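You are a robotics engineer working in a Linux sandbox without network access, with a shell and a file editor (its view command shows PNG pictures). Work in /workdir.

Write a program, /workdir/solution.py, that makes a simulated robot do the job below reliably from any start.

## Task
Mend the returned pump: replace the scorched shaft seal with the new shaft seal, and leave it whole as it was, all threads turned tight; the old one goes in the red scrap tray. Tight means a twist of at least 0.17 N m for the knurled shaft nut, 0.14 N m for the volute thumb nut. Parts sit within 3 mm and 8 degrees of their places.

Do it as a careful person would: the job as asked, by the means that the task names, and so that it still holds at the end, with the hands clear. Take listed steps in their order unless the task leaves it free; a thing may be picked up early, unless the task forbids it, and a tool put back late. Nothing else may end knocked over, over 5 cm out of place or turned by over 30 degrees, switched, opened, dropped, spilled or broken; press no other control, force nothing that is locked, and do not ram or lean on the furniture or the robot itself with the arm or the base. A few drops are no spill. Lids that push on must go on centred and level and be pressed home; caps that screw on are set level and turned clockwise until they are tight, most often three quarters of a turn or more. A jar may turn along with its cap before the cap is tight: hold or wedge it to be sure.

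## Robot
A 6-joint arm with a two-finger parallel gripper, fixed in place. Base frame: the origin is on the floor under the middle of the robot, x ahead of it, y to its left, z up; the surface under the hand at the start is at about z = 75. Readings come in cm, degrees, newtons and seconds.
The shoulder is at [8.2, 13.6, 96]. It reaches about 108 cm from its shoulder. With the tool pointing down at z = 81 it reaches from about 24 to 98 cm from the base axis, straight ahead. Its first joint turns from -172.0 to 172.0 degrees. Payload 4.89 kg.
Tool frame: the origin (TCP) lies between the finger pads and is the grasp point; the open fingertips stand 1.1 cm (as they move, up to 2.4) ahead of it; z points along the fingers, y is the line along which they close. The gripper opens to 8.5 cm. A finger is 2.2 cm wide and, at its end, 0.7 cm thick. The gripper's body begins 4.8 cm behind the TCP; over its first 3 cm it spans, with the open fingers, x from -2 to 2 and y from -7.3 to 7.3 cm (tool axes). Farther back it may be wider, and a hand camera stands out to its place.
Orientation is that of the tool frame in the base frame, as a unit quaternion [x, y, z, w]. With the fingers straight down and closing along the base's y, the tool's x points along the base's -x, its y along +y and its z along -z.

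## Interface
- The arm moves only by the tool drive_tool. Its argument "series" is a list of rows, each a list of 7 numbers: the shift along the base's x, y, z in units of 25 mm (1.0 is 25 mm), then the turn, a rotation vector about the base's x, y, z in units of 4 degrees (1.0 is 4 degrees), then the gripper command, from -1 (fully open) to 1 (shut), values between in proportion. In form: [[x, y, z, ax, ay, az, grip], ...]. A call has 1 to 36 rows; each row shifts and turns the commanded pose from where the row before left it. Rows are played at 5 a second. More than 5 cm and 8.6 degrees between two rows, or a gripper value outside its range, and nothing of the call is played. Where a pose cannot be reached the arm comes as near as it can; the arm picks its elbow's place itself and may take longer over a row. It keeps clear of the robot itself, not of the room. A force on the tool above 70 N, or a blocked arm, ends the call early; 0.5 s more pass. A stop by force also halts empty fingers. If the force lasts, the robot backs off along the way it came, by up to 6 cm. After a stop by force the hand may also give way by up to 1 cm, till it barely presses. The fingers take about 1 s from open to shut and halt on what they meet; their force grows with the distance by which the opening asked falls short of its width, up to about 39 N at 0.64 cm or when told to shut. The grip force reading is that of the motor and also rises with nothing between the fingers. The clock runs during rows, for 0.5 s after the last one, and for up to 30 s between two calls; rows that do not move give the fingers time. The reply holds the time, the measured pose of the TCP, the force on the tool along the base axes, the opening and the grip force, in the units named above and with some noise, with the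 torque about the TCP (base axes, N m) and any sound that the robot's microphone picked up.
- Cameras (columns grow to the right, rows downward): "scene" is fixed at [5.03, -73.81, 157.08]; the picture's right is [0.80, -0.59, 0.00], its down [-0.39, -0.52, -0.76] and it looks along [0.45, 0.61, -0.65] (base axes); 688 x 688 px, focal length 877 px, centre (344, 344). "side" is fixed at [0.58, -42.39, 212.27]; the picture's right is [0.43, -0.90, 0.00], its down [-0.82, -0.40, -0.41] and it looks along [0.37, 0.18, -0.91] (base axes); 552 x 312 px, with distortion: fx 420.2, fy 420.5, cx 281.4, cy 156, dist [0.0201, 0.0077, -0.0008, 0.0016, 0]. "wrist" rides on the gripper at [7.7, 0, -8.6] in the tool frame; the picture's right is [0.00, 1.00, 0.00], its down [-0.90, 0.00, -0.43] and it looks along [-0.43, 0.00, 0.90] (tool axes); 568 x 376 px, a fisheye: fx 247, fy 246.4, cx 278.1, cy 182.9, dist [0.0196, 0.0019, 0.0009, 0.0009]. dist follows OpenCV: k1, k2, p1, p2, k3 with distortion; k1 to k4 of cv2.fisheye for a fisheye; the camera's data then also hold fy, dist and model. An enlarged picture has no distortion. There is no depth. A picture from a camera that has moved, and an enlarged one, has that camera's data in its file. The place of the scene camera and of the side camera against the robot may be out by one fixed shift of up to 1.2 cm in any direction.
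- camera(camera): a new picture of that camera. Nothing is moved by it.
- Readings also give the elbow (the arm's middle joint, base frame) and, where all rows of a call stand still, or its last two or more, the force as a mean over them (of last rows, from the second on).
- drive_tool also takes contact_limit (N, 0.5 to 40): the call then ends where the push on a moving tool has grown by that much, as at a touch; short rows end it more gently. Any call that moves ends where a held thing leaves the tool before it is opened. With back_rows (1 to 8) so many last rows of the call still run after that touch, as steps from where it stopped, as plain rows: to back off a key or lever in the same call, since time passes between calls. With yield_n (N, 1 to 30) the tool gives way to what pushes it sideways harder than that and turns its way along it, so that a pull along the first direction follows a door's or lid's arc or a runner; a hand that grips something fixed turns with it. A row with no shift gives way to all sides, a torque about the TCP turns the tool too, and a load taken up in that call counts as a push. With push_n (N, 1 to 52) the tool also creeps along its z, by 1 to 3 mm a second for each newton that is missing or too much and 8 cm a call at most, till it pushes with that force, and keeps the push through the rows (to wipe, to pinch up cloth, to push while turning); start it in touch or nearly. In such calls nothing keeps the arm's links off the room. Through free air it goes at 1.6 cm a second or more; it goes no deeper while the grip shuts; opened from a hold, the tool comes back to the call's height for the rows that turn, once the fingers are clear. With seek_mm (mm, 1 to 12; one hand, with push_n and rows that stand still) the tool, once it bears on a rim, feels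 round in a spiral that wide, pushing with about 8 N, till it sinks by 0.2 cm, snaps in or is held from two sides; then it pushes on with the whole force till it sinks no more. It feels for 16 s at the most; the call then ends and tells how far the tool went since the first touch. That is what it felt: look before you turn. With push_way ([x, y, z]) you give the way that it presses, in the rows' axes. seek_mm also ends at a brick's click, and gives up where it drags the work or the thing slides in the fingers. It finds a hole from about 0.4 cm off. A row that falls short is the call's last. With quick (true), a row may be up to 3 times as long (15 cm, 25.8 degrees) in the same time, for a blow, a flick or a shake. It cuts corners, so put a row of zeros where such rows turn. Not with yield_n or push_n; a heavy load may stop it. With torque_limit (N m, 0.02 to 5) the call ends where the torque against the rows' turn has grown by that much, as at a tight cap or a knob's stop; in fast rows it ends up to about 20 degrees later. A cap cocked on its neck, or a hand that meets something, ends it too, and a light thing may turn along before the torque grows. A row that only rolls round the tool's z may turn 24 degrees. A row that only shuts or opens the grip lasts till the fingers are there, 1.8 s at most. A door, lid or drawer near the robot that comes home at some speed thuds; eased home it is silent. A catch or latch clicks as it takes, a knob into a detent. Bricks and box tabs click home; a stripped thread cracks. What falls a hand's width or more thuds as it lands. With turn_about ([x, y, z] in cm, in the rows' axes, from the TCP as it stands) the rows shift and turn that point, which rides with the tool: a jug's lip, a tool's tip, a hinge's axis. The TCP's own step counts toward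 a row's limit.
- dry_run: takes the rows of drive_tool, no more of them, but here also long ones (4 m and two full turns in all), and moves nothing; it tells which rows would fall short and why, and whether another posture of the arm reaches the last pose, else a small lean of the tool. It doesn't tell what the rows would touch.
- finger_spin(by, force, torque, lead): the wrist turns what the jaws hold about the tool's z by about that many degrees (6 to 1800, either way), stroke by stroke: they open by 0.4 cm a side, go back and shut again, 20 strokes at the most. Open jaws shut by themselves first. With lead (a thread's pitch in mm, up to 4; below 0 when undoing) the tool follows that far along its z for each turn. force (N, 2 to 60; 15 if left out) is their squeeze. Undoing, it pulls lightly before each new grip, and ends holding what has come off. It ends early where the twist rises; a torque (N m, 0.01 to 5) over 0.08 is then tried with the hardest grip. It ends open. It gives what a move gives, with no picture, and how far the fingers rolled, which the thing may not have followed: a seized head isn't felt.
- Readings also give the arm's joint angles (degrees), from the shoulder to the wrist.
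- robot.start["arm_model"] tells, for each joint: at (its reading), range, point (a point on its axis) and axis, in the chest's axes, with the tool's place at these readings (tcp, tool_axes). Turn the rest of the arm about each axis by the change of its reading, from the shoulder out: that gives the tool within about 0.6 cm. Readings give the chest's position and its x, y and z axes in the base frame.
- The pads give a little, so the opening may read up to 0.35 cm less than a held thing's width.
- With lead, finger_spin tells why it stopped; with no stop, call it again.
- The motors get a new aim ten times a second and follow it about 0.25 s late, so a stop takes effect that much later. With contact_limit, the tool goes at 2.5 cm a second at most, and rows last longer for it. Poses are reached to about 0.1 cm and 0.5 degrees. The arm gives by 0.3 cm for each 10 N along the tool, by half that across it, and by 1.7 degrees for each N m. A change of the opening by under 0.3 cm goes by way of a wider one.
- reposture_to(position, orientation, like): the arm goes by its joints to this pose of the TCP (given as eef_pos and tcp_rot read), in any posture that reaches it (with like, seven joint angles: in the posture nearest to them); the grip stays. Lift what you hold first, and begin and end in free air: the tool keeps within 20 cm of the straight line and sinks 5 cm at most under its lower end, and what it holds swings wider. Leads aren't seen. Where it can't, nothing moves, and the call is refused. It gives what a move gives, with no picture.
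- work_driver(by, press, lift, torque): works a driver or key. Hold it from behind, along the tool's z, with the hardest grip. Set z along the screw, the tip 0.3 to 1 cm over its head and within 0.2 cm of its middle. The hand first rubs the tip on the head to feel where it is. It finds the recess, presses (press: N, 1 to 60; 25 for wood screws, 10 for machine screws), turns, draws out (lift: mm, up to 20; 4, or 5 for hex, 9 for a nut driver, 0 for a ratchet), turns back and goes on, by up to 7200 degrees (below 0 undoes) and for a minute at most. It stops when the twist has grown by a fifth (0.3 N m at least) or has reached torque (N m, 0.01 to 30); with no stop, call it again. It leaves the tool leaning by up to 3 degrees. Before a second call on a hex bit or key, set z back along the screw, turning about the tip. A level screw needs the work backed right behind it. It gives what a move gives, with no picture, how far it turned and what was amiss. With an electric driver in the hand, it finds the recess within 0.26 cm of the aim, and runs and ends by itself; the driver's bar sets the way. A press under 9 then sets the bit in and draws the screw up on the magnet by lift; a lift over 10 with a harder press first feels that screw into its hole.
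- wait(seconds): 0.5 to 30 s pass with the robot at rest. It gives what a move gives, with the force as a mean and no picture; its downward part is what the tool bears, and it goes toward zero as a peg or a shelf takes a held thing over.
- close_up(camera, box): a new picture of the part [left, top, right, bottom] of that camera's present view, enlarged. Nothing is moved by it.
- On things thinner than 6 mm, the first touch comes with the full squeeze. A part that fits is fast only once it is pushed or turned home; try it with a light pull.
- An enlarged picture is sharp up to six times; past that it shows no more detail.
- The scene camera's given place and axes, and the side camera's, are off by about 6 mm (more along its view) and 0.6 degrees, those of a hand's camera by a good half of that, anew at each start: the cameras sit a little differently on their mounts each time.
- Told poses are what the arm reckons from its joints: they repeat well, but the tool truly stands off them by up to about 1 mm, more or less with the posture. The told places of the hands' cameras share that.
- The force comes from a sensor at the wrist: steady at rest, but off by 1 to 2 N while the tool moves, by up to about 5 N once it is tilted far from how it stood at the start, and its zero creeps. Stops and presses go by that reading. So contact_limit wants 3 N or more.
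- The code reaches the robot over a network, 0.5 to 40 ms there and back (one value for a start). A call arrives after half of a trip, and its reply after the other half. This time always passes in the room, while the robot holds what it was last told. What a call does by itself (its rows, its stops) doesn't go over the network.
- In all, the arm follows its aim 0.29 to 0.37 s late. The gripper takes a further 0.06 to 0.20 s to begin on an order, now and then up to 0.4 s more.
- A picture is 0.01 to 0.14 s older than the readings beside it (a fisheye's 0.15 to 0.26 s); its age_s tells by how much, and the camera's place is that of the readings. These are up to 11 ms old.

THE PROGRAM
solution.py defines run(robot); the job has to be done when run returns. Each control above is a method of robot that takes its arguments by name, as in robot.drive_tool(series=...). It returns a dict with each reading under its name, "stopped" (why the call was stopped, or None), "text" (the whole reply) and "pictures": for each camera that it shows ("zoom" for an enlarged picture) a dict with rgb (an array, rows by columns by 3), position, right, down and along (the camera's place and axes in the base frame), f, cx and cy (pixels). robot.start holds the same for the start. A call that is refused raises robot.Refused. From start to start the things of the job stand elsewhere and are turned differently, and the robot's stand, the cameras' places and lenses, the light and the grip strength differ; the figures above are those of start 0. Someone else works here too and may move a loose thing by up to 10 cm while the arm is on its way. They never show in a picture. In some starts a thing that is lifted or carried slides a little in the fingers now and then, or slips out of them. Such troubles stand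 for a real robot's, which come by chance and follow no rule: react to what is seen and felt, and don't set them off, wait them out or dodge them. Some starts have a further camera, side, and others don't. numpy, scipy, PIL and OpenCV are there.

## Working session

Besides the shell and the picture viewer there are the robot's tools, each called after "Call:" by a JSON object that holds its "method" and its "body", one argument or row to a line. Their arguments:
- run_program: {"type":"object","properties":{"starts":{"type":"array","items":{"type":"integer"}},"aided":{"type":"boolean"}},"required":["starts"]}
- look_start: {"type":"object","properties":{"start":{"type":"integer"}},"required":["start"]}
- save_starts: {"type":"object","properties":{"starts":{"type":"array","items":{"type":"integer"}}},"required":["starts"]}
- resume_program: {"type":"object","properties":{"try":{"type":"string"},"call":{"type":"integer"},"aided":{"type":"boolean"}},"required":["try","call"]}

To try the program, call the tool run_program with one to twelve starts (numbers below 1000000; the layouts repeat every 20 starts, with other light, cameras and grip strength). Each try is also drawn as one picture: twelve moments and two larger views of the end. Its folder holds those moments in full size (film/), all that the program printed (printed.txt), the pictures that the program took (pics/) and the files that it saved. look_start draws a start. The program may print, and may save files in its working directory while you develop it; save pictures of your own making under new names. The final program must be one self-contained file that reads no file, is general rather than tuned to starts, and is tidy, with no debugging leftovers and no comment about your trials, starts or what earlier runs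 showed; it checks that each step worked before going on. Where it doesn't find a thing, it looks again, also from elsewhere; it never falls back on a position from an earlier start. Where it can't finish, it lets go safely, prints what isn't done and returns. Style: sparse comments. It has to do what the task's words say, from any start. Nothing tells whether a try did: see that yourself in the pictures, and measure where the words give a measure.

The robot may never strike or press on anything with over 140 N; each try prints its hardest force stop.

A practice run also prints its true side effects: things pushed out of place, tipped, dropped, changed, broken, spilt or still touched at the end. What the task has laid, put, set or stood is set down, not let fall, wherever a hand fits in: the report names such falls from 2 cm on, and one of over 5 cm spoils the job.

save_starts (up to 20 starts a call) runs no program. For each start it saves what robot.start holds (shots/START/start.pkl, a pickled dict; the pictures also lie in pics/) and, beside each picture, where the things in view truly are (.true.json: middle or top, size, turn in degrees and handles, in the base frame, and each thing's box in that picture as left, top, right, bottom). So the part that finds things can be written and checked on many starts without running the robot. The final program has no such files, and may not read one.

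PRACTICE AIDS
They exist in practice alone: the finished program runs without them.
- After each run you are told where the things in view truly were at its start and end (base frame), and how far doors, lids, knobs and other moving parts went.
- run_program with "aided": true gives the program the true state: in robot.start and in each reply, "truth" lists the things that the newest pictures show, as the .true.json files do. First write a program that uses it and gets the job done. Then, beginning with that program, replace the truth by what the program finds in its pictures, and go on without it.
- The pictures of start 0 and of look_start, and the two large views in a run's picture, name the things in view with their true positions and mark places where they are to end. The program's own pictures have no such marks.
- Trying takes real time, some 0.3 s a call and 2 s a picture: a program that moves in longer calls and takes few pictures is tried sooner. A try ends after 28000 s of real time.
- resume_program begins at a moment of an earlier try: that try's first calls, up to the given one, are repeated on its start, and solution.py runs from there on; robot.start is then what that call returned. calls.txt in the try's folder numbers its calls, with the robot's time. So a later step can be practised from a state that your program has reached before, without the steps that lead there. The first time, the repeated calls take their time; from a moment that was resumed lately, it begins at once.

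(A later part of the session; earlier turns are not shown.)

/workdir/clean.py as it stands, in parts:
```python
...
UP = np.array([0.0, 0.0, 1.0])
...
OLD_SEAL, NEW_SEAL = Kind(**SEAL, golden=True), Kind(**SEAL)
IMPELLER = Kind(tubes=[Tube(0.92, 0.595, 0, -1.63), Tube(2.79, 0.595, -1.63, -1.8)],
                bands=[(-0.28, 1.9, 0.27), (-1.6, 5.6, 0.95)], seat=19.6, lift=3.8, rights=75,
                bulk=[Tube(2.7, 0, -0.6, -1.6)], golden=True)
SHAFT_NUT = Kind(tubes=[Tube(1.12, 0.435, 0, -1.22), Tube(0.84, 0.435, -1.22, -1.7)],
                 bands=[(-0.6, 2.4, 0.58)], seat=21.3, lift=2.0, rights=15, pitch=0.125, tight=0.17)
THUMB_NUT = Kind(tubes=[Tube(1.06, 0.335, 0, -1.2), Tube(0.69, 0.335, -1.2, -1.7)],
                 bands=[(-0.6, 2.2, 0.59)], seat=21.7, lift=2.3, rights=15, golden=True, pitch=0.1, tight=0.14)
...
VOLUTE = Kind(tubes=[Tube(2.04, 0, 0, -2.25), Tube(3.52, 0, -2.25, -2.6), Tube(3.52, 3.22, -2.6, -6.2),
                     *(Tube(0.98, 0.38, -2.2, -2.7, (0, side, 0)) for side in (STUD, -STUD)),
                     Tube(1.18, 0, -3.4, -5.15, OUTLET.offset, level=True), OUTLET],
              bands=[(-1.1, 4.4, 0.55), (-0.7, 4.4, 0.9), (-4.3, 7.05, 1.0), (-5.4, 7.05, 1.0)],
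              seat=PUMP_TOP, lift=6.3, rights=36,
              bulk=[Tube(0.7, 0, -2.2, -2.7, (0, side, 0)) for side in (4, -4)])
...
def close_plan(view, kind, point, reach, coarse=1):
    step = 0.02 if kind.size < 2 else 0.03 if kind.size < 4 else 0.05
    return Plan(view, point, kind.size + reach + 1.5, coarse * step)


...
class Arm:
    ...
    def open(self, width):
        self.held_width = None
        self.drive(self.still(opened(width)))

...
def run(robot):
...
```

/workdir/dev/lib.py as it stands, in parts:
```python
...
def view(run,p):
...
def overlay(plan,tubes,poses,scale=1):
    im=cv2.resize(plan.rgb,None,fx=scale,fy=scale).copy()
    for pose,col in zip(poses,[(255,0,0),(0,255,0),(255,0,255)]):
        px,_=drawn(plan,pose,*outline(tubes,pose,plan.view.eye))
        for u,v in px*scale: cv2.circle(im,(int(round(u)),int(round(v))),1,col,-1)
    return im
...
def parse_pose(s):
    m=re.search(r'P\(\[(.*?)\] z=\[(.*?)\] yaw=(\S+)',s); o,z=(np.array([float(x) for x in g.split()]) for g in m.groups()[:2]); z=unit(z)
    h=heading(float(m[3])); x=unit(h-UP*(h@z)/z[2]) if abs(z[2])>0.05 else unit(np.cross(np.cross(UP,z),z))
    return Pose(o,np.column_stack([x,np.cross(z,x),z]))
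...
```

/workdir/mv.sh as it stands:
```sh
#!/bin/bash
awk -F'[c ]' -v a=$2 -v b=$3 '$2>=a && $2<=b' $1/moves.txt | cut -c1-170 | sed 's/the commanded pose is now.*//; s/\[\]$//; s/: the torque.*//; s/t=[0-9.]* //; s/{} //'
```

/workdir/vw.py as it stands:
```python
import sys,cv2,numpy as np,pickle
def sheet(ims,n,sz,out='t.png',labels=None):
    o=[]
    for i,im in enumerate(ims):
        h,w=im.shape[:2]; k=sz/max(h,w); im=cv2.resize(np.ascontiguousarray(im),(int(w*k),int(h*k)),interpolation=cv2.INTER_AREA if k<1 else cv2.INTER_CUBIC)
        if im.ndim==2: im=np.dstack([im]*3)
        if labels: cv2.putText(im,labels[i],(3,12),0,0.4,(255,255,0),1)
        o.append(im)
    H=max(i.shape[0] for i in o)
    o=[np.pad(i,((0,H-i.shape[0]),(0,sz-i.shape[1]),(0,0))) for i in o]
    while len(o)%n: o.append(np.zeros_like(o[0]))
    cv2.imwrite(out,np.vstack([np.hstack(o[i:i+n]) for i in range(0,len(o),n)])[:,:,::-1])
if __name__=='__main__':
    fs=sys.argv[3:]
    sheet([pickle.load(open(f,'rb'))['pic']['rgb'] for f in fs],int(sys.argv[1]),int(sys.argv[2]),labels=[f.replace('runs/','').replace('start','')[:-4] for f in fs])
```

Call:
{"method": "run_program", "body": {
  "starts": [160,162,164,167,170,151,152,155,156,157,158,159],
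  "aided": true
}}

```text
start 160: the program ran to its end; ended at 1901 s after 1025 calls; force stops 0; side effects: none; picture: runs/025_start160/film.png
truly, at the start (base frame, cm): new shaft seal middle [47.2, -5.1, 75.9], turned -42.0 degrees; pump volute middle [45.9, -23.0, 94.1], turned -90.0 degrees; knurled shaft nut middle [47.0, -23.0, 95.4], turned -90.0 degrees; volute thumb nut middle [47.0, -17.6, 95.8], turned -90.0 degrees; volute thumb nut middle [47.0, -28.4, 95.8], turned -90.0 degrees; red scrap tray top [55.0, -44.0, 75.4], turned -90.0 degrees
truly, at the end (base frame, cm): new shaft seal middle [47.0, -23.0, 91.9], turned -43.0 degrees; pump volute middle [45.9, -23.0, 94.1], turned -90.0 degrees; knurled shaft nut middle [47.0, -23.0, 95.4], turned -148.0 degrees; volute thumb nut middle [47.0, -17.6, 95.8], turned -138.0 degrees; volute thumb nut middle [47.0, -28.4, 95.8], turned -78.0 degrees; scorched shaft seal middle [54.8, -44.0, 76.3], turned 45.0 degrees; red scrap tray top [55.0, -44.0, 75.4], turned -90.0 degrees; red scrap tray middle [55.0, -44.0, 76.7], turned -90.0 degrees; leaflet middle [71.4, -6.4, 88.3], turned -95.0 degrees
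Done: the pump has its new seal and all three nuts are tight.

start 162: the program ran to its end; ended at 1912 s after 1013 calls; force stops 0; side effects: sr volute was dropped, not set down; sr impeller was dropped, not set down; picture: runs/025_start162/film.png
truly, at the start (base frame, cm): new shaft seal middle [43.8, -53.0, 75.9], turned -94.0 degrees; pump volute middle [26.8, -59.3, 94.1], turned -135.0 degrees; volute thumb nut middle [31.4, -56.3, 95.8], turned -135.0 degrees; volute thumb nut middle [23.8, -63.9, 95.8], turned -135.0 degrees; red scrap tray top [18.4, -80.6, 75.4], turned -135.0 degrees
truly, at the end (base frame, cm): new shaft seal middle [27.6, -60.1, 91.9], turned -6.0 degrees; pump volute middle [26.8, -59.3, 94.1], turned -135.0 degrees; volute thumb nut middle [31.4, -56.3, 95.8], turned -48.0 degrees; volute thumb nut middle [23.8, -63.9, 95.8], turned 2.0 degrees; scorched shaft seal middle [18.3, -80.6, 76.3], turned -178.0 degrees; red scrap tray top [18.4, -80.6, 75.4], turned -135.0 degrees; red scrap tray middle [18.4, -80.6, 76.7], turned -135.0 degrees; leaflet middle [59.6, -64.2, 88.3], turned -148.0 degrees
Done: the pump has its new seal and all three nuts are tight.

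start 164: the program ran to its end; ended at 809 s after 368 calls; force stops 0; side effects: sr seal old was dropped, not set down; scorched shaft seal was let fall 19 cm into its place; picture: runs/025_start164/film.png
truly, at the start (base frame, cm): new shaft seal middle [31.1, -44.4, 75.9], turned 1.0 degrees; pump volute middle [19.7, -59.3, 94.1], turned -135.0 degrees; volute thumb nut middle [24.3, -56.3, 95.8], turned -135.0 degrees; volute thumb nut middle [16.7, -63.9, 95.8], turned -135.0 degrees; red scrap tray top [11.3, -80.6, 75.4], turned -135.0 degrees
truly, at the end (base frame, cm): new shaft seal middle [31.1, -44.4, 75.9], turned 1.0 degrees; open impeller middle [40.2, -45.9, 75.9], turned -135.0 degrees; pump volute middle [53.7, -16.8, 78.1], turned -135.0 degrees; knurled shaft nut middle [34.6, -37.5, 75.8], turned -107.0 degrees; volute thumb nut middle [47.3, -27.6, 75.8], turned -109.0 degrees; volute thumb nut middle [55.9, -30.5, 75.8], turned -102.0 degrees; scorched shaft seal middle [9.6, -78.1, 76.7], turned 132.0 degrees; red scrap tray top [11.3, -80.6, 75.4], turned -135.0 degrees
Stopped: the scorched seal was not found. Not done: put the scorched seal in the scrap tray; fit the new seal; fit the impeller; fit the shaft nut; tighten the shaft nut; fit the volute; fit the left thumb nut; fit the right thumb nut; tighten the thumb nuts.

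start 167: the program ran to its end; ended at 1735 s after 882 calls; force stops 0; side effects: sr seal old was dropped, not set down; scorched shaft seal was let fall 15 cm into its place; picture: runs/025_start167/film.png
truly, at the start (base frame, cm): new shaft seal middle [38.5, -51.1, 75.9], turned -54.0 degrees; pump volute middle [23.2, -62.8, 94.1], turned -135.0 degrees; volute thumb nut middle [27.8, -59.8, 95.8], turned -135.0 degrees; volute thumb nut middle [20.2, -67.5, 95.8], turned -135.0 degrees; red scrap tray top [14.8, -84.1, 75.4], turned -135.0 degrees
truly, at the end (base frame, cm): new shaft seal middle [24.0, -63.6, 91.9], turned -59.0 degrees; pump volute middle [23.2, -62.8, 94.1], turned -135.0 degrees; volute thumb nut middle [27.8, -59.8, 95.8], turned -143.0 degrees; volute thumb nut middle [20.2, -67.5, 95.8], turned -23.0 degrees; scorched shaft seal middle [14.8, -84.0, 76.3], turned -135.0 degrees; red scrap tray top [14.8, -84.1, 75.4], turned -135.0 degrees; red scrap tray middle [14.8, -84.1, 76.7], turned -135.0 degrees; leaflet middle [49.5, -71.9, 88.3], turned -136.0 degrees
Done: the pump has its new seal and all three nuts are tight.

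start 170: the program ran to its end; ended at 494 s after 256 calls; force stops 0; side effects: sr impeller on the floor; picture: runs/025_start170/film.png
truly, at the start (base frame, cm): new shaft seal middle [35.9, -46.6, 75.9], turned 160.0 degrees; pump volute middle [23.2, -55.8, 94.1], turned -135.0 degrees; volute thumb nut middle [27.9, -52.8, 95.8], turned -135.0 degrees; volute thumb nut middle [20.2, -60.4, 95.8], turned -135.0 degrees; red scrap tray top [14.8, -77.1, 75.4], turned -135.0 degrees
truly, at the end (base frame, cm): new shaft seal middle [35.9, -46.6, 75.9], turned 160.0 degrees; pump volute middle [41.7, -31.7, 78.1], turned -135.0 degrees; knurled shaft nut middle [31.1, -41.0, 75.8], turned -109.0 degrees; volute thumb nut middle [50.9, -24.1, 75.8], turned -114.0 degrees; volute thumb nut middle [56.5, -29.7, 75.8], turned -105.0 degrees; scorched shaft seal middle [24.0, -56.6, 91.9], turned -135.0 degrees; red scrap tray top [14.8, -77.1, 75.4], turned -135.0 degrees
Stopped: the impeller was not found. Not done: take off the impeller; put the scorched seal in the scrap tray; fit the new seal; fit the impeller; fit the shaft nut; tighten the shaft nut; fit the volute; fit the left thumb nut; fit the right thumb nut; tighten the thumb nuts.

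start 151: the program ran to its end; ended at 1871 s after 345 calls; force stops 0; side effects: none; picture: runs/025_start151/film.png
truly, at the start (base frame, cm): new shaft seal middle [37.5, -48.8, 75.9], turned -178.0 degrees; pump volute middle [23.2, -55.8, 94.1], turned -135.0 degrees; volute thumb nut middle [27.8, -52.8, 95.8], turned -135.0 degrees; volute thumb nut middle [20.2, -60.4, 95.8], turned -135.0 degrees; red scrap tray top [14.8, -77.1, 75.4], turned -135.0 degrees
truly, at the end (base frame, cm): new shaft seal middle [43.2, -50.8, 75.9], turned 180.0 degrees; pump volute middle [39.2, -55.6, 79.6], turned 167.0 degrees; volute thumb nut middle [51.0, -24.1, 75.8], turned -115.0 degrees; volute thumb nut middle [56.6, -29.7, 75.8], turned -106.0 degrees; red scrap tray top [14.8, -77.1, 75.4], turned -135.0 degrees; leaflet middle [56.1, -57.1, 88.3], turned -139.0 degrees
Stopped: the volute could not be picked up. Not done: take off the volute; take off the shaft nut; take off the impeller; put the scorched seal in the scrap tray; fit the new seal; fit the impeller; fit the shaft nut; tighten the shaft nut; fit the volute; fit the left thumb nut; fit the right thumb nut; tighten the thumb nuts.

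start 152: the program ran to its end; ended at 985 s after 377 calls; force stops 0; side effects: none; picture: runs/025_start152/film.png
truly, at the start (base frame, cm): new shaft seal middle [34.5, -81.9, 75.9], turned 75.0 degrees; pump volute middle [26.7, -66.4, 94.1], turned -135.0 degrees; knurled shaft nut middle [27.6, -67.2, 95.4], turned -135.0 degrees; volute thumb nut middle [31.4, -63.4, 95.8], turned -135.0 degrees; volute thumb nut middle [23.7, -71.0, 95.8], turned -135.0 degrees; red scrap tray top [18.4, -87.7, 75.4], turned -135.0 degrees
truly, at the end (base frame, cm): new shaft seal middle [34.5, -81.9, 75.9], turned 75.0 degrees; open impeller middle [27.6, -67.2, 93.7], turned -135.0 degrees; pump volute middle [43.9, -43.8, 78.1], turned -135.0 degrees; knurled shaft nut middle [28.3, -65.3, 94.9], turned -17.0 degrees; volute thumb nut middle [54.4, -34.7, 75.8], turned 150.0 degrees; volute thumb nut middle [60.2, -40.5, 75.8], turned -108.0 degrees; red scrap tray top [18.4, -87.7, 75.4], turned -135.0 degrees; red scrap tray middle [18.4, -87.7, 76.7], turned -135.0 degrees
Stopped: the shaft nut lies where the hand can't get at it. Not done: take off the shaft nut; take off the impeller; put the scorched seal in the scrap tray; fit the new seal; fit the impeller; fit the shaft nut; tighten the shaft nut; fit the volute; fit the left thumb nut; fit the right thumb nut; tighten the thumb nuts.

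start 155: the program ran to its end; ended at 707 s after 309 calls; force stops 0; side effects: sr shaft nut is still touched; picture: runs/025_start155/film.png
truly, at the start (base frame, cm): new shaft seal middle [31.9, -51.1, 75.9], turned -73.0 degrees; pump volute middle [16.1, -55.8, 94.1], turned -135.0 degrees; volute thumb nut middle [20.8, -52.8, 95.8], turned -135.0 degrees; volute thumb nut middle [13.1, -60.4, 95.8], turned -135.0 degrees; red scrap tray top [7.8, -77.1, 75.4], turned -135.0 degrees
truly, at the end (base frame, cm): new shaft seal middle [31.9, -51.1, 75.9], turned -73.0 degrees; open impeller middle [16.9, -56.6, 93.7], turned -136.0 degrees; pump volute middle [34.6, -31.7, 78.1], turned -135.0 degrees; volute thumb nut middle [44.0, -24.1, 75.8], turned -106.0 degrees; volute thumb nut middle [49.5, -29.7, 75.8], turned -97.0 degrees; scorched shaft seal middle [16.9, -56.6, 91.9], turned -135.0 degrees; red scrap tray top [7.8, -77.1, 75.4], turned -135.0 degrees; cable hank middle [61.5, -82.7, 115.5], turned 45.0 degrees; leaflet middle [49.3, -62.9, 88.3], turned -129.0 degrees; cable hank middle [72.1, -72.1, 111.5], turned 45.0 degrees; red scrap tray middle [7.8, -77.1, 76.7], turned -135.0 degrees
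Stopped: the shaft nut lies where the hand can't get at it. Not done: take off the shaft nut; take off the impeller; put the scorched seal in the scrap tray; fit the new seal; fit the impeller; fit the shaft nut; tighten the shaft nut; fit the volute; fit the left thumb nut; fit the right thumb nut; tighten the thumb nuts.

start 156: the program ran to its end; ended at 2315 s after 1080 calls; force stops 2, the hardest at 90 N; side effects: sr impeller was dropped, not set down; sr volute was dropped, not set down; picture: runs/025_start156/film.png
truly, at the start (base frame, cm): new shaft seal middle [41.3, -39.6, 75.9], turned 89.0 degrees; pump volute middle [23.2, -55.8, 94.1], turned -135.0 degrees; knurled shaft nut middle [24.0, -56.6, 95.4], turned -135.0 degrees; volute thumb nut middle [27.8, -52.8, 95.8], turned -135.0 degrees; volute thumb nut middle [20.2, -60.4, 95.8], turned -135.0 degrees; red scrap tray top [14.8, -77.1, 75.4], turned -135.0 degrees
truly, at the end (base frame, cm): new shaft seal middle [24.0, -56.6, 91.9], turned -20.0 degrees; pump volute middle [23.2, -55.7, 94.1], turned -135.0 degrees; knurled shaft nut middle [24.0, -56.6, 95.4], turned 1.0 degrees; volute thumb nut middle [27.8, -52.8, 95.8], turned -155.0 degrees; volute thumb nut middle [20.2, -60.4, 95.8], turned -11.0 degrees; scorched shaft seal middle [14.6, -77.1, 76.3], turned -33.0 degrees; red scrap tray top [14.8, -77.1, 75.4], turned -135.0 degrees; red scrap tray middle [14.8, -77.1, 76.7], turned -135.0 degrees; leaflet middle [55.7, -65.4, 88.3], turned -127.0 degrees
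Done: the pump has its new seal and all three nuts are tight.

start 157: the program ran to its end; ended at 2631 s after 1311 calls; force stops 0; side effects: sr seal old was dropped, not set down; sr impeller was dropped, not set down; sr volute was dropped, not set down; scorched shaft seal was let fall 15 cm into its place; picture: runs/025_start157/film.png
truly, at the start (base frame, cm): new shaft seal middle [34.8, -53.4, 75.9], turned -144.0 degrees; pump volute middle [19.7, -52.2, 94.1], turned -135.0 degrees; volute thumb nut middle [24.3, -49.2, 95.8], turned -135.0 degrees; volute thumb nut middle [16.7, -56.9, 95.8], turned -135.0 degrees; red scrap tray top [11.3, -73.5, 75.4], turned -135.0 degrees; leaflet middle [46.1, -64.3, 88.3], turned -142.0 degrees
truly, at the end (base frame, cm): new shaft seal middle [20.5, -53.0, 91.9], turned -146.0 degrees; pump volute middle [19.7, -52.2, 94.1], turned -136.0 degrees; volute thumb nut middle [24.3, -49.2, 95.8], turned -138.0 degrees; volute thumb nut middle [16.7, -56.9, 95.8], turned 71.0 degrees; scorched shaft seal middle [11.2, -73.6, 76.3], turned -136.0 degrees; red scrap tray top [11.3, -73.5, 75.4], turned -135.0 degrees; red scrap tray middle [11.3, -73.5, 76.7], turned -135.0 degrees; leaflet middle [46.1, -64.4, 88.3], turned -142.0 degrees
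Done: the pump has its new seal and all three nuts are tight.

start 158: the program ran to its end; ended at 1960 s after 940 calls; force stops 0; side effects: none; picture: runs/025_start158/film.png
truly, at the start (base frame, cm): new shaft seal middle [25.7, -56.0, 75.9], turned -59.0 degrees; pump volute middle [16.2, -62.8, 94.1], turned -135.0 degrees; volute thumb nut middle [20.8, -59.8, 95.8], turned -135.0 degrees; volute thumb nut middle [13.2, -67.5, 95.8], turned -135.0 degrees; red scrap tray top [7.8, -84.1, 75.4], turned -135.0 degrees
truly, at the end (base frame, cm): new shaft seal middle [17.0, -63.6, 91.9], turned -55.0 degrees; pump volute middle [16.2, -62.8, 94.1], turned -136.0 degrees; volute thumb nut middle [20.8, -59.8, 95.8], turned -23.0 degrees; volute thumb nut middle [13.2, -67.5, 95.8], turned -121.0 degrees; scorched shaft seal middle [7.8, -84.1, 76.7], turned -120.0 degrees; red scrap tray top [7.8, -84.1, 75.4], turned -135.0 degrees; red scrap tray middle [7.8, -84.1, 76.7], turned -135.0 degrees; leaflet middle [45.3, -69.8, 88.3], turned -134.0 degrees
Done: the pump has its new seal and all three nuts are tight.

start 159: the program ran to its end; ended at 1947 s after 1055 calls; force stops 0; side effects: sr seal old was dropped, not set down; scorched shaft seal was let fall 20 cm into its place; picture: runs/025_start159/film.png
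truly, at the start (base frame, cm): new shaft seal middle [46.3, -45.8, 75.9], turned -42.0 degrees; pump volute middle [33.8, -59.3, 94.1], turned -135.0 degrees; knurled shaft nut middle [34.6, -60.1, 95.4], turned -135.0 degrees; volute thumb nut middle [38.5, -56.3, 95.8], turned -135.0 degrees; volute thumb nut middle [30.8, -63.9, 95.8], turned -135.0 degrees; red scrap tray top [24.2, -70.4, 75.4], turned -22.0 degrees
truly, at the end (base frame, cm): new shaft seal middle [34.6, -60.1, 91.9], turned 32.0 degrees; pump volute middle [33.9, -59.3, 94.1], turned -135.0 degrees; knurled shaft nut middle [34.6, -60.1, 95.4], turned -146.0 degrees; volute thumb nut middle [38.5, -56.3, 95.8], turned -23.0 degrees; volute thumb nut middle [30.8, -63.9, 95.8], turned -146.0 degrees; scorched shaft seal middle [24.1, -70.4, 76.3], turned -173.0 degrees; red scrap tray top [24.2, -70.4, 75.4], turned -22.0 degrees; red scrap tray middle [24.2, -70.4, 76.7], turned -22.0 degrees; leaflet middle [60.8, -70.0, 88.3], turned -140.0 degrees
Done: the pump has its new seal and all three nuts are tight.
```

```bash
cd /workdir; for s in 160 162 164 167 170 151 152 155 156 157 158 159; do echo "== $s: $(grep -c FORCED runs/025_start$s/log.txt) forced, $(grep -c 'left the' runs/025_start$s/log.txt) real"; done; for s in 164 170 151 152 155; do echo "== $s"; tac runs/025_start$s/log.txt | awk '{print} /FORCED|left the/{exit}' | tac | sed 's/  */ /g' | cut -c1-160 | head -11; done; grep -n -i "force on\|by force\|stopped" runs/025_start156/moves.txt | grep -vi "touch\|torque\|push" | cut -c1-230 | head
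```

```text
== 160: 7 forced, 1 real
== 162: 10 forced, 0 real
== 164: 3 forced, 0 real
== 167: 6 forced, 0 real
== 170: 1 forced, 0 real
== 151: 1 forced, 0 real
== 152: 3 forced, 0 real
== 155: 0 forced, 1 real
== 156: 7 forced, 0 real
== 157: 11 forced, 0 real
== 158: 6 forced, 0 real
== 159: 12 forced, 0 real
== 164
 !! FORCED scorched seal 313 630.5 [12.86, -76.41, 94.68] [ 6. -17. 20.]
 try_to_scrap [scorched seal] RAISED Dropped 
 [644 c322 p61] on_post [scorched seal] -> None 
 [648 c325 p63] examine [scorched seal [ 9.73 -78.22 75.42] 1.5805] -> None 
 [648 c326 p64] examine [scorched seal [ 5.98 -78.07 75.02] 1.5805] -> None 
 [648 c327 p65] examine [scorched seal [ 8.53 -75.52 75.02] 1.5805] -> None 
 [671 c330 p67] examine [scorched seal [ 9.57 -78.12 75.42] 1.5805] -> None 
 [671 c331 p68] examine [scorched seal [ 43.47 -77.37 75.02] 1.5805] -> None 
 [681 c334 p70] examine [scorched seal [ 9.37 -78.57 75.42] 1.5805] -> None 
 [681 c335 p71] examine [scorched seal [ 8.62 -75.42 75.02] 1.5805] -> None 
 [681 c336 p72] examine [scorched seal [ 5.62 -78.42 75.02] 1.5805] -> None 
== 170
 !! FORCED impeller 220 407.2 [15.54, -59.91, 102.91] [-4. -8. 28.]
 !! 221 408.9 [15.54, -59.91, 102.91] ['heard: thud, thud, thud']
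 set_down [[ 9.92 -62.22 75.02] R(135,0)] RAISED Dropped 
 try_to_remove [impeller] RAISED Dropped 
 [421 c229 p37] on_post [impeller] -> None 
 [489 c254 p50] examine [impeller [ 57.86 -40.68 75.02] 2.2555] -> None 
 locate [impeller] RAISED Stuck the impeller was not found
 fetch [impeller] RAISED Stuck the impeller was not found
 try_to_remove [impeller] RAISED Stuck the impeller was not found
== 151
 !! FORCED volute 151 268.5 [33.75, -43.8, 105.73] [-2. 16. 31.]
 set_down [[ 42.36 -32.5 74.97] R(135,0)] RAISED Dropped 
 try_to_remove [volute] RAISED Dropped 
 [284 c160 p29] on_post [volute] -> None 
 [288 c163 p31] examine [volute [ 37.85 -55.29 74.97] 3.8710000000000004] -> None 
 [312 c166 p33] examine [volute [ 37.25 -53.03 74.97] 3.8710000000000004] -> P([ 39.54 -58.31 77.45] z=[-0.08 -0.95 -0.29] yaw=25.2 fit=0.49) 
 [312 c166 p33] locate [volute] -> None 
 [312 c166 p33] choose_grip [volute []] -> G(gain0 w7.05 ang120 o[-0.41 0.24 -5.68] relR(-93,13)) 
 [346 c169 p34] examine [volute [ 39.77 -55.35 74.97]] -> P([ 42.83 -59.27 79.1 ] z=[ 0.67 -0.74 -0.01] yaw=42.7 fit=0.44) 
 [346 c169 p34] stayed [volute] -> False 
 [346 c169 p34] choose_grip [volute []] -> G(gain0 w7.05 ang128 o[-0.31 0.31 -5.74] relR(-37,36)) 
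== 152
 !! FORCED shaft nut 280 663.1 [28.96, -63.72, 102.05] [-2. 4. 27.]
 set_down [[ 33.26 -53.15 74.97] R(135,0)] RAISED Dropped 
 try_to_remove [shaft nut] RAISED Dropped 
 [678 c289 p54] on_post [shaft nut] -> None 
 [681 c292 p56] examine [shaft nut [ 15.65 -82.65 74.97] 1.504] -> None 
 [681 c293 p57] examine [shaft nut [ 12.8 -85.5 74.97] 1.504] -> None 
 [681 c294 p58] examine [shaft nut [ 26.3 -60.15 75.97] 1.504] -> P([ 24.17 -60.73 77.07] z=[-0.7 0.71 -0.02] yaw=-44.5 fit=0.54) 
 [681 c294 p58] locate [shaft nut] -> None 
 [681 c294 p58] choose_grip [shaft nut []] -> G(gain1 w2.4 ang52 o[-1.68 -0. 0.5 ] relR(0,-42)) 
 [704 c297 p59] examine [shaft nut [ 24.77 -61.33 75.97]] -> P([ 24.21 -60.38 77.09] z=[-0.68 0.73 0. ] yaw=165.8 fit=0.39) 
 [704 c297 p59] stayed [shaft nut] -> True 
== 155
 !! 211 366.6 [19.74, -50.63, 102.21] ['heard: thud', 'stopped in row 10: the held thing left the tool; the commanded pose is now the measured one']
 set_down [[ 24.05 -41.01 74.98] R(135,0)] RAISED Dropped 
 try_to_remove [shaft nut] RAISED Dropped 
 !! 212 368.0 [19.72, -50.66, 102.17] ['heard: thud, thud, thud']
 [379 c219 p33] on_post [shaft nut] -> None 
 [382 c222 p35] examine [shaft nut [ 4.05 -73.2 74.98] 1.504] -> None 
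 [382 c223 p36] examine [shaft nut [ 2.25 -75. 74.98] 1.504] -> None 
 [382 c224 p37] examine [shaft nut [ 8.85 -68.55 74.98] 1.504] -> None 
 [382 c225 p38] examine [shaft nut [ 2.1 -84.6 74.98] 1.504] -> None 
 [405 c228 p40] examine [shaft nut [ 5.19 -72.08 74.98] 1.504] -> P([ 3.81 -71.51 76.47] z=[-0.77 0.58 -0.26] yaw=-37.4 fit=0.43) 
 [405 c229 p41] examine [shaft nut [ 2.64 -74.63 74.98] 1.504] -> None 
10:c23 t=31.9 n=27 {'contact_limit': 3} p=[24.01, -56.51, 99.59] q7=-40.1 F=[-0.2, 0.2, -0.2] Tz=0.02 w=0.0 ['stopped in row 17: the force on the tool changed by as much as was asked; the commanded pose now lies on the r']
52:c70 t=116.2 n=3 {'contact_limit': 5} p=[27.83, -52.76, 98.49] q7=-164.9 F=[-1.7, 1.5, -0.9] Tz=0.0 w=2.15 ['stopped in row 3: the force on the tool changed by as much as was asked; the commanded pose now lies on the ro']
61:c81 t=138.1 n=10 {'contact_limit': 4} p=[50.88, -24.11, 77.93] q7=1.2 F=[0.1, 0.5, 0.1] Tz=0.02 w=2.15 ['stopped in row 9: the force on the tool changed by as much as was asked; the commanded pose now lies on the ro']
62:c82 t=139.2 n=9 {'contact_limit': 3} p=[50.88, -24.11, 77.93] q7=1.2 F=[0.1, 0.4, -0.3] Tz=0.01 w=2.15 ['stopped in row 3: the force on the tool changed by as much as was asked; the commanded pose now lies on the ro']
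100:c122 t=214.8 n=3 {'contact_limit': 5} p=[20.2, -60.36, 98.42] q7=-165.3 F=[-0.9, 0.8, -1.3] Tz=0.02 w=2.18 ['stopped in row 3: the force on the tool changed by as much as was asked; the commanded pose now lies on the ro']
109:c133 t=237.2 n=10 {'contact_limit': 4} p=[56.58, -29.74, 77.89] q7=1.4 F=[-0.2, 0.3, 0.4] Tz=0.03 w=2.18 ['stopped in row 9: the force on the tool changed by as much as was asked; the commanded pose now lies on the ro']
110:c134 t=238.5 n=8 {'contact_limit': 3} p=[56.58, -29.74, 77.89] q7=1.4 F=[-0.1, 0.1, 0.4] Tz=0.03 w=2.18 ['stopped in row 4: the force on the tool changed by as much as was asked; the commanded pose now lies on the ro']
136:c171 t=330.4 n=10 {'contact_limit': 4} p=[59.43, -15.59, 81.81] q7=14.5 F=[-1.0, 0.6, -0.4] Tz=0.0 w=4.4 ['stopped in row 9: the force on the tool changed by as much as was asked; the commanded pose now lies on the ro']
137:c172 t=331.7 n=9 {'contact_limit': 3} p=[59.43, -15.59, 81.8] q7=14.5 F=[-1.1, -0.2, -0.1] Tz=0.01 w=4.4 ['stopped in row 4: the force on the tool changed by as much as was asked; the commanded pose now lies on the ro']
176:c213 t=412.1 n=3 {'contact_limit': 5} p=[24.02, -56.58, 98.23] q7=-165.1 F=[-0.1, -0.2, -2.2] Tz=0.02 w=2.41 ['stopped in row 3: the force on the tool changed by as much as was asked; the commanded pose now lies on the ro']
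```

```bash
cd /workdir && tac runs/025_start155/log.txt | awk '{print} /FORCED|left the/{exit}' | tac | sed 's/  */ /g' | cut -c1-170 | tail -n +11 | grep -v "examine.*None" | head -30; ./mv.sh runs/025_start155 207 213; tail -4 runs/025_start155/moves.txt | cut -c1-200; echo; tac runs/025_start152/log.txt | awk '{print} /FORCED|left the/{exit}' | tac | sed 's/  */ /g' | cut -c1-170 | tail -n +12 | grep -v "examine.*None" | head -20
```

```text
 [405 c231 p43] examine [shaft nut [ 6.24 -87.38 74.98] 1.504] -> P([ 6.61 -85.79 76.1 ] z=[-0.99 0.14 0. ] yaw=176.9 fit=0.36) 
 [446 c237 p46] locate [shaft nut] -> None 
 [446 c237 p46] choose_grip [shaft nut []] -> G(gain0 w2.4 ang98 o[-1.88 0.13 -0.85] relR(139,0)) 
 [485 c241 p46] stayed [shaft nut] -> True 
 [511 c259 p57] examine [shaft nut [ 10.66 -69.99 74.98] 1.504] -> P([ 11.61 -68.3 75.98] z=[ 0.64 0.63 -0.43] yaw=-148.9 fit=0.44) 
 [574 c270 p64] examine [shaft nut [ -1.43 -81.79 74.98] 1.504] -> P([ -1.74 -81.28 75.77] z=[ 0.48 0.47 -0.74] yaw=-138.3 fit=0.47) 
 [589 c273 p66] examine [shaft nut [ -1.99 -79.28 74.98] 1.504] -> P([ -2.33 -77.29 76.11] z=[-0.75 0.66 0.08] yaw=134.7 fit=0.44) 
 [589 c276 p69] examine [shaft nut [ 5.36 -86.78 74.98] 1.504] -> P([ 4.56 -86.14 75.93] z=[ 0.57 0.57 -0.59] yaw=-123.0 fit=0.49) 
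 [589 c276 p69] locate [shaft nut] -> None 
 [589 c276 p69] choose_grip [shaft nut [R(139,0)]] -> G(gain1 w2.4 ang112 o[-1.65 -0.21 -1.29] relR(0,-22)) 
 [612 c279 p70] examine [shaft nut [ 4.08 -86.63 74.98]] -> P([ 5.48 -84.68 76.38] z=[0.66 0.65 0.37] yaw=67.1 fit=0.54) 
 [612 c279 p70] stayed [shaft nut] -> False 
 [612 c279 p70] choose_grip [shaft nut [R(139,0)]] -> G(gain0 w2.4 ang75 o[-1.87 0.28 -0.71] relR(45,7)) 
 [630 c281 p70] stayed [shaft nut] -> True 
 [637 c286 p70] close_on [shaft nut P([ 5.48 -84.68 76.38] z=[0.66 0.65 0.37] yaw=67.1 fit=0.54) 2.4] -> False 
 [643 c289 p71] examine [shaft nut [ 4.92 -85.24 74.98]] -> P([ 5.07 -84.31 76.1 ] z=[0.71 0.71 0. ] yaw=13.6 fit=0.53) 
 [643 c289 p71] locate [shaft nut] -> None 
 [643 c289 p71] choose_grip [shaft nut [R(139,0)]] -> G(gain0 w2.4 ang90 o[-1.8 -0. -1.2] relR(45,-0)) 
 [654 c291 p71] stayed [shaft nut] -> True 
 [661 c296 p71] close_on [shaft nut P([ 5.07 -84.31 76.1 ] z=[0.71 0.71 0. ] yaw=13.6 fit=0.53) 2.4] -> False 
 [675 c302 p74] examine [shaft nut [ 38.06 -80.29 74.98] 1.504] -> P([ 38.52 -81.44 76.11] z=[-0.62 -0.76 -0.18] yaw=80.2 fit=0.53) 
 [675 c302 p74] locate [shaft nut] -> None 
 [675 c302 p74] choose_grip [shaft nut [R(139,0)]] -> G(gain1 w2.4 ang75 o[-1.93 -0.74 -0.2 ] relR(0,60)) 
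 choose_grip [shaft nut [R(139,0) R(-125,-25)]] RAISED Stuck the shaft nut lies where the hand can't get at it
 pick [shaft nut] RAISED Stuck the shaft nut lies where the hand can't get at it
 fetch [shaft nut] RAISED Stuck the shaft nut lies where the hand can't get at it
 try_to_remove [shaft nut] RAISED Stuck the shaft nut lies where the hand can't get at it
 !! 309 706.8 [33.75, -77.28, 105.66] ['out of reach, approached as far as the arm can: row 4 (row 4: joint 3 at its end (1 is at the shoulder); short', 'the wrist leant 
c207 n=3 {'contact_limit': 5} p=[17.01, -56.49, 98.72] q7=-165.0 F=[0.0, 0.4, -0.5] Tz=-0.01 w=2.4 
c208 n=2 p=[17.01, -56.49, 98.75] q7=-165.0 F=[-0.1, 0.2, -0.4] Tz=-0.02 w=2.4 
c210 n=3 {'contact_limit': 15} p=[17.01, -56.49, 99.96] q7=-165.0 F=[-0.1, 0.2, -0.8] Tz=0.0 w=2.4 
c211 n=27 p=[19.74, -50.63, 102.21] q7=-116.7 F=[0.4, 0.9, 0.3] Tz=0.01 w=0.0 ['heard: thud', 'stopped in row 10: the held thing left the tool; the commanded p
c212 n=1 p=[19.72, -50.66, 102.17] q7=-116.8 F=[0.3, 0.2, -0.1] Tz=0.0 w=3.6 ['heard: thud, thud, thud']
c213 n=4 p=[19.72, -50.64, 106.47] q7=-116.8 F=[0.5, 0.1, -0.3] Tz=-0.03 w=3.6 
c306 t=698.2 n=36 {'contact_limit': 3} p=[34.58, -78.15, 96.04] q7=-140.5 F=[0.3, -0.3, 0.8] Tz=0.07 w=3.6 ['stopped in row 4: the force on the tool changed by as much as was asked; the commanded pose
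c307 t=699.0 n=1 {} p=[34.58, -78.15, 96.04] q7=-140.5 F=[0.1, -0.4, 0.7] Tz=0.06 w=3.6 []
c308 t=704.2 n=1 {} p=[34.59, -78.09, 96.0] q7=-140.4 F=[1.2, -0.3, 1.0] Tz=0.11 w=4.47 []
c309 t=706.8 n=4 {} p=[33.75, -77.28, 105.66] q7=-140.7 F=[1.6, -1.0, 0.2] Tz=0.12 w=4.47 ['out of reach, approached as far as the arm can: row 4 (row 4: joint 3 at its end (1 is at the shoulder); sho

 [719 c305 p59] close_on [shaft nut P([ 24.21 -60.38 77.09] z=[-0.68 0.73 -0. ] yaw=42.5 fit=0.39) 2.4] -> False 
 [735 c312 p63] examine [shaft nut [ 12.84 -85.58 74.97] 1.504] -> P([ 13.7 -85.21 76.31] z=[ 0.65 -0.66 0.39] yaw=-67.3 fit=0.54) 
 [735 c312 p63] locate [shaft nut] -> None 
 [735 c312 p63] choose_grip [shaft nut []] -> G(gain1 w2.4 ang68 o[-1.59 -0.25 0.23] relR(0,53)) 
 [759 c314 p63] stayed [shaft nut] -> True 
 [775 c326 p69] examine [shaft nut [ 19.48 -79.31 74.97] 1.504] -> P([ 20.4 -79.78 76.11] z=[-0.71 -0.71 -0.05] yaw=48.1 fit=0.44) 
 [797 c330 p72] examine [shaft nut [ 16.03 -82.47 74.97] 1.504] -> P([ 15.25 -84.18 76.97] z=[ 0.64 -0.64 0.42] yaw=-54.5 fit=0.46) 
 [797 c332 p74] examine [shaft nut [ 27.88 -35.07 74.97] 1.504] -> P([ 27.11 -34.29 76.35] z=[-0.7 0.71 0.12] yaw=177.1 fit=0.43) 
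 [822 c336 p77] examine [shaft nut [ 14.71 -83.62 74.97] 1.504] -> P([ 14.5 -83.75 76.37] z=[ 0.7 -0.7 0.12] yaw=-35.5 fit=0.55) 
 [822 c336 p77] locate [shaft nut] -> None 
 [822 c336 p77] choose_grip [shaft nut [R(-45,0)]] -> G(gain0 w2.4 ang82 o[-1.86 0.04 -0.96] relR(135,0)) 
 [841 c339 p78] stayed [shaft nut] -> False 
 [847 c344 p82] examine [shaft nut [ 25.84 -60.19 75.97] 1.504] -> P([ 26.59 -58.47 77.1 ] z=[-0.7 0.71 -0.06] yaw=-25.1 fit=0.52) 
 [847 c344 p82] locate [shaft nut] -> None 
 [847 c344 p82] choose_grip [shaft nut [R(-45,0)]] -> G(gain0 w1.7 ang93 o[-1.62 -0.81 -0.94] relR(45,-30)) 
 [874 c346 p82] stayed [shaft nut] -> True 
 [881 c351 p82] close_on [shaft nut P([ 26.59 -58.47 77.1 ] z=[-0.7 0.71 -0.06] yaw=-25.1 fit=0.52) 1.7] -> False 
 [887 c354 p83] examine [shaft nut [ 27.18 -59.08 75.97]] -> P([ 25.41 -57. 76.11] z=[-0.69 0.7 -0.2 ] yaw=-43.3 fit=0.43) 
 [887 c354 p83] locate [shaft nut] -> None 
 [887 c354 p83] choose_grip [shaft nut [R(-45,0)]] -> G(gain1 w2.4 ang53 o[-1.68 -0.01 0.5 ] relR(0,-42)) 
```

View /workdir/runs/025_start155/film.png

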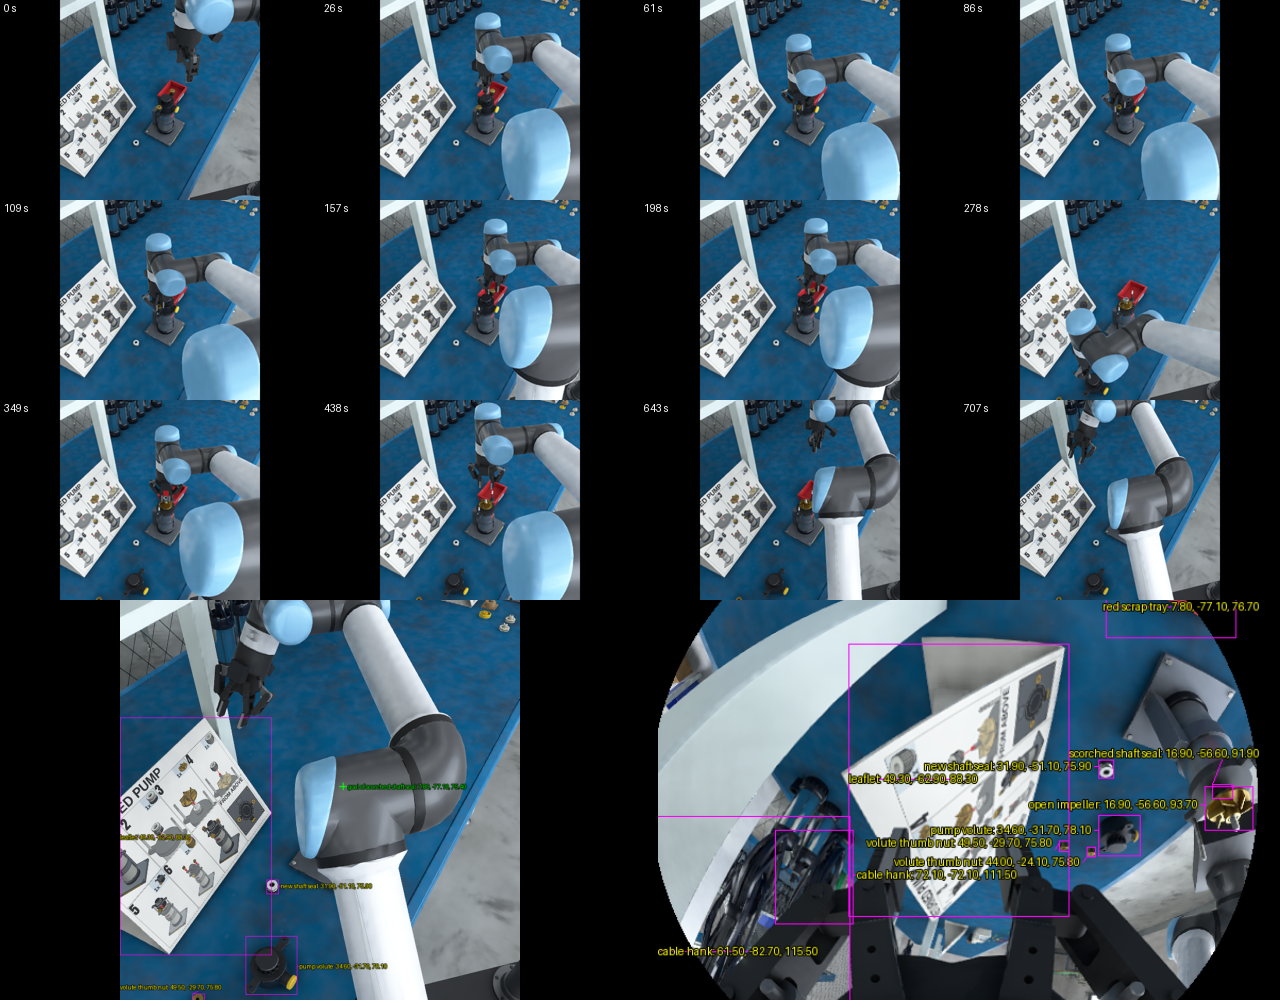

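```bash
cd /workdir/dev && cat > t19.py <<'E'
from lib import *
KINDS={'left thumb nut':THUMB_NUT,'right thumb nut':THUMB_NUT,'volute':VOLUTE,'shaft nut':SHAFT_NUT,'impeller':IMPELLER,'scorched seal':OLD_SEAL,'new seal':NEW_SEAL}
def tile(run,p):
    l=[l for l in open(f'../runs/{run}/log.txt') if f' p{p}] examine' in l][0]
    m=re.search(r'examine \[(.*?) \[(.*?)\]',l); kind=KINDS[m[1]]; spot=np.array([float(x) for x in m[2].split()])
    v=view(run,p); pl=close_plan(v,kind,spot+0.7*kind.height*UP,1.5)
    ps=[parse_pose(l.split('->')[1])] if '-> P' in l else []
    return overlay(pl,kind.tubes,ps),f'{run[-3:]} p{p} '+(l.split('fit=')[1][:4] if ps else '')
if __name__=='__main__':
    cs=[('164',(63,67,70)),('151',(31,33,34)),('152',(58,59,63,72,74,77)),('155',(40,57,64,69,70,74))]
    r=[tile('025_start'+s,p) for s,ps in cs for p in ps]
    sheet([x[0] for x in r],6,240,labels=[x[1] for x in r])
E
python3 t19.py; cd ..; grep -n "force on the tool \(rose\|went\|was\|above\|over\)\|70 N\|blocked" runs/025_start156/moves.txt | cut -c1-260 | head -5; grep -o "\['[^']*" runs/025_start156/moves.txt | sed 's/[0-9]\+/N/g' | cut -c1-70| sort | uniq -c
```

```text
      5 ['heard: thud
     52 ['stopped in row N: the force on the tool changed by as much as was as
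      2 ['stopped in row N: the force on the tool passed its limit at N N (the
      1 ['the tool went since the first touch: [-N.N, N.N, -N.N]
      1 ['the tool went since the first touch: [N.N, -N.N, -N.N]
      1 ['the tool went since the first touch: [N.N, N.N, -N.N]
```

View /workdir/dev/t.png

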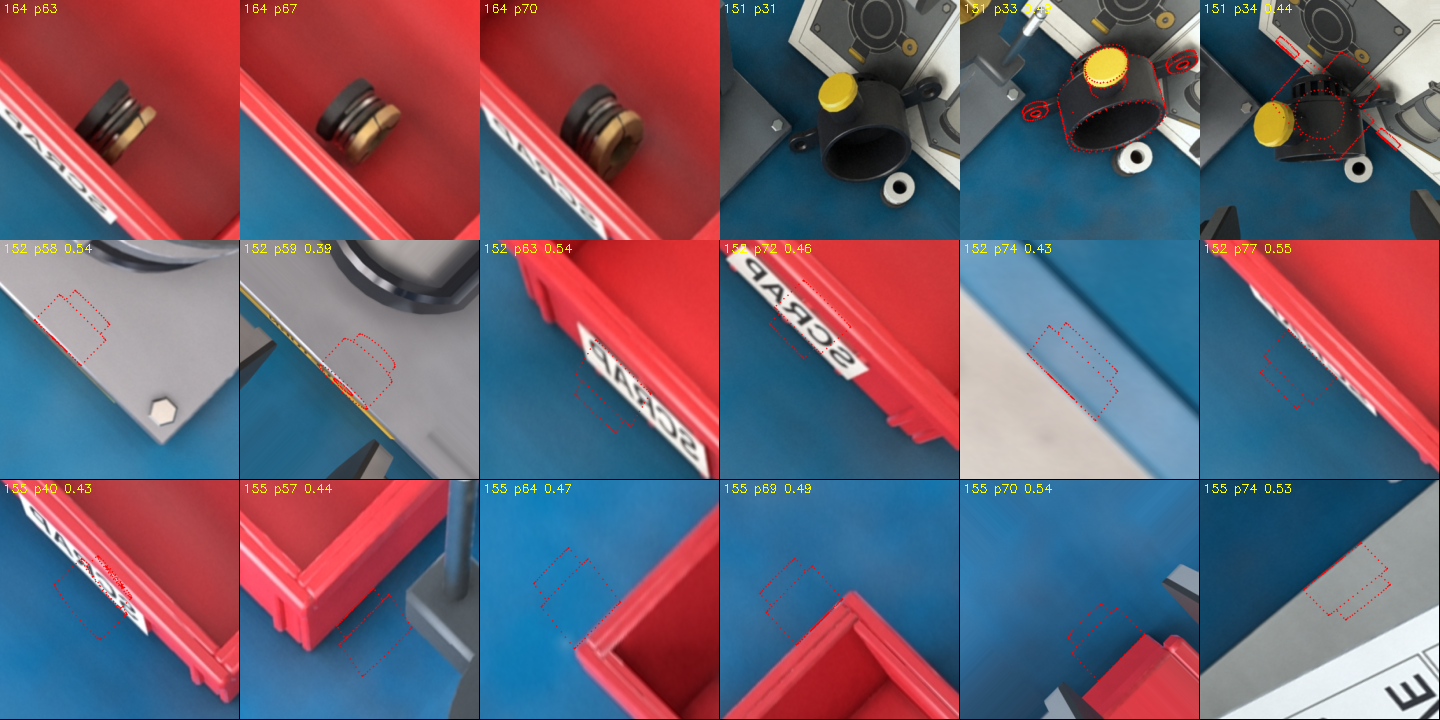

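```bash
cd /workdir && grep -B3 -A2 "passed its limit" runs/025_start156/moves.txt | cut -c1-190; for c in $(grep "passed its limit" runs/025_start156/moves.txt | sed 's/^c\([0-9]*\).*/\1/'); do awk -v c=$c 'match($0,/ c[0-9]+ p/){n=substr($0,RSTART+2,RLENGTH-4)+0} n>=c-22 && n<=c+12' runs/025_start156/log.txt | grep -v "examine\| pick \|locate" | sed 's/  */ /g' | cut -c1-180; done | awk '!s[$0]++' | head -24
```

```text
c472 t=991.4 n=5 {'contact_limit': 5} p=[27.42, -50.21, 78.9] q7=-138.0 F=[-1.4, -1.6, 1.9] Tz=0.08 w=3.59 []
c473 t=992.6 n=3 {'contact_limit': 5} p=[27.11, -50.66, 78.47] q7=-138.7 F=[-0.6, -1.8, 2.2] Tz=-0.01 w=3.59 []
c474 t=994.2 n=2 {} p=[27.11, -50.65, 78.47] q7=-138.7 F=[-0.1, -1.8, 2.2] Tz=-0.06 w=2.37 []
c476 t=996.9 n=34 {} p=[27.45, -50.05, 89.6] q7=-139.8 F=[2.9, -1.2, -3.9] Tz=0.01 w=2.37 ['stopped in row 7: the force on the tool passed its limit at 75 N (the readings are from after the 
c477 t=1004.5 n=29 {} p=[27.98, -49.35, 92.33] q7=-139.8 F=[1.6, 2.9, 4.4] Tz=0.06 w=2.37 ['stopped in row 4: the force on the tool passed its limit at 90 N (the readings are from after the 
c478 t=1038.0 n=27 {} p=[40.72, -32.4, 77.87] q7=-153.7 F=[-0.3, 1.6, -2.3] Tz=-0.05 w=2.37 []
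c479 t=1070.6 n=10 {} p=[46.27, -35.53, 79.11] q7=-148.0 F=[-0.2, 2.0, -2.2] Tz=-0.03 w=2.37 []
 [943 c464 p109] choose_grip [shaft nut []] -> G(gain1 w2.4 ang38 o[-1.4 0. 0.97] relR(0,-38)) 
 [963 c467 p110] stayed [shaft nut] -> False 
 [963 c467 p110] choose_grip [shaft nut []] -> G(gain1 w2.4 ang128 o[-0.61 1.05 -2.47] relR(0,-38)) 
 [988 c470 p111] stayed [shaft nut] -> True 
 [994 c475 p112] look_in_hand [] -> None P([-1.21 0. 2.48] z=[-0.79 -0. 0.61] yaw=70.5 fit=0.66) TRUE d=[ 0.04 -0.01 -0.03] tilt=180
 [994 c475 p112] close_on [shaft nut P([ 26.54 -51.72 76. ] z=[ 0. 0. -1.] yaw=180.0 fit=0.61) 2.4] -> True 
 [994 c475 p112] free_spot [R(0,-38) []] -> [[ 32.52 -39.61 75. ] R(-165,-38)] 
 [997 c476 p112] set_down [[ 32.52 -39.61 75. ] R(-165,-38)] -> False 
 [997 c476 p112] free_spot [R(0,-38) [[ 32.52 -39.61 75. ]]] -> [[ 36.77 -35.37 75. ] R(-90,-38)] 
 [1004 c477 p112] set_down [[ 36.77 -35.37 75. ] R(-90,-38)] -> False 
 [1004 c477 p112] free_spot [R(0,-38) [[ 32.52 -39.61 75. ] [ 36.77 -35.37 75. ]]] -> [[ 41.01 -31.13 75. ] R(-105,-38)] 
 [1038 c478 p112] set_down [[ 41.01 -31.13 75. ] R(-105,-38)] -> False 
 [1038 c478 p112] free_spot [R(0,-38) [[ 32.52 -39.61 75. ] [ 36.77 -35.37 75. ] [ 41.01 -31.13 75. ]]] -> [[ 46.67 -33.97 75. ] R(-105,-38)] 
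 [1082 c485 p113] set_down [[ 46.67 -33.97 75. ] R(-105,-38)] -> True 
 [1082 c485 p113] choose_grip [shaft nut []] -> G(gain1 w2.4 ang38 o[-1.4 -0. 0.97] relR(0,-38)) 
 [1090 c488 p114] stayed [shaft nut] -> True 
```

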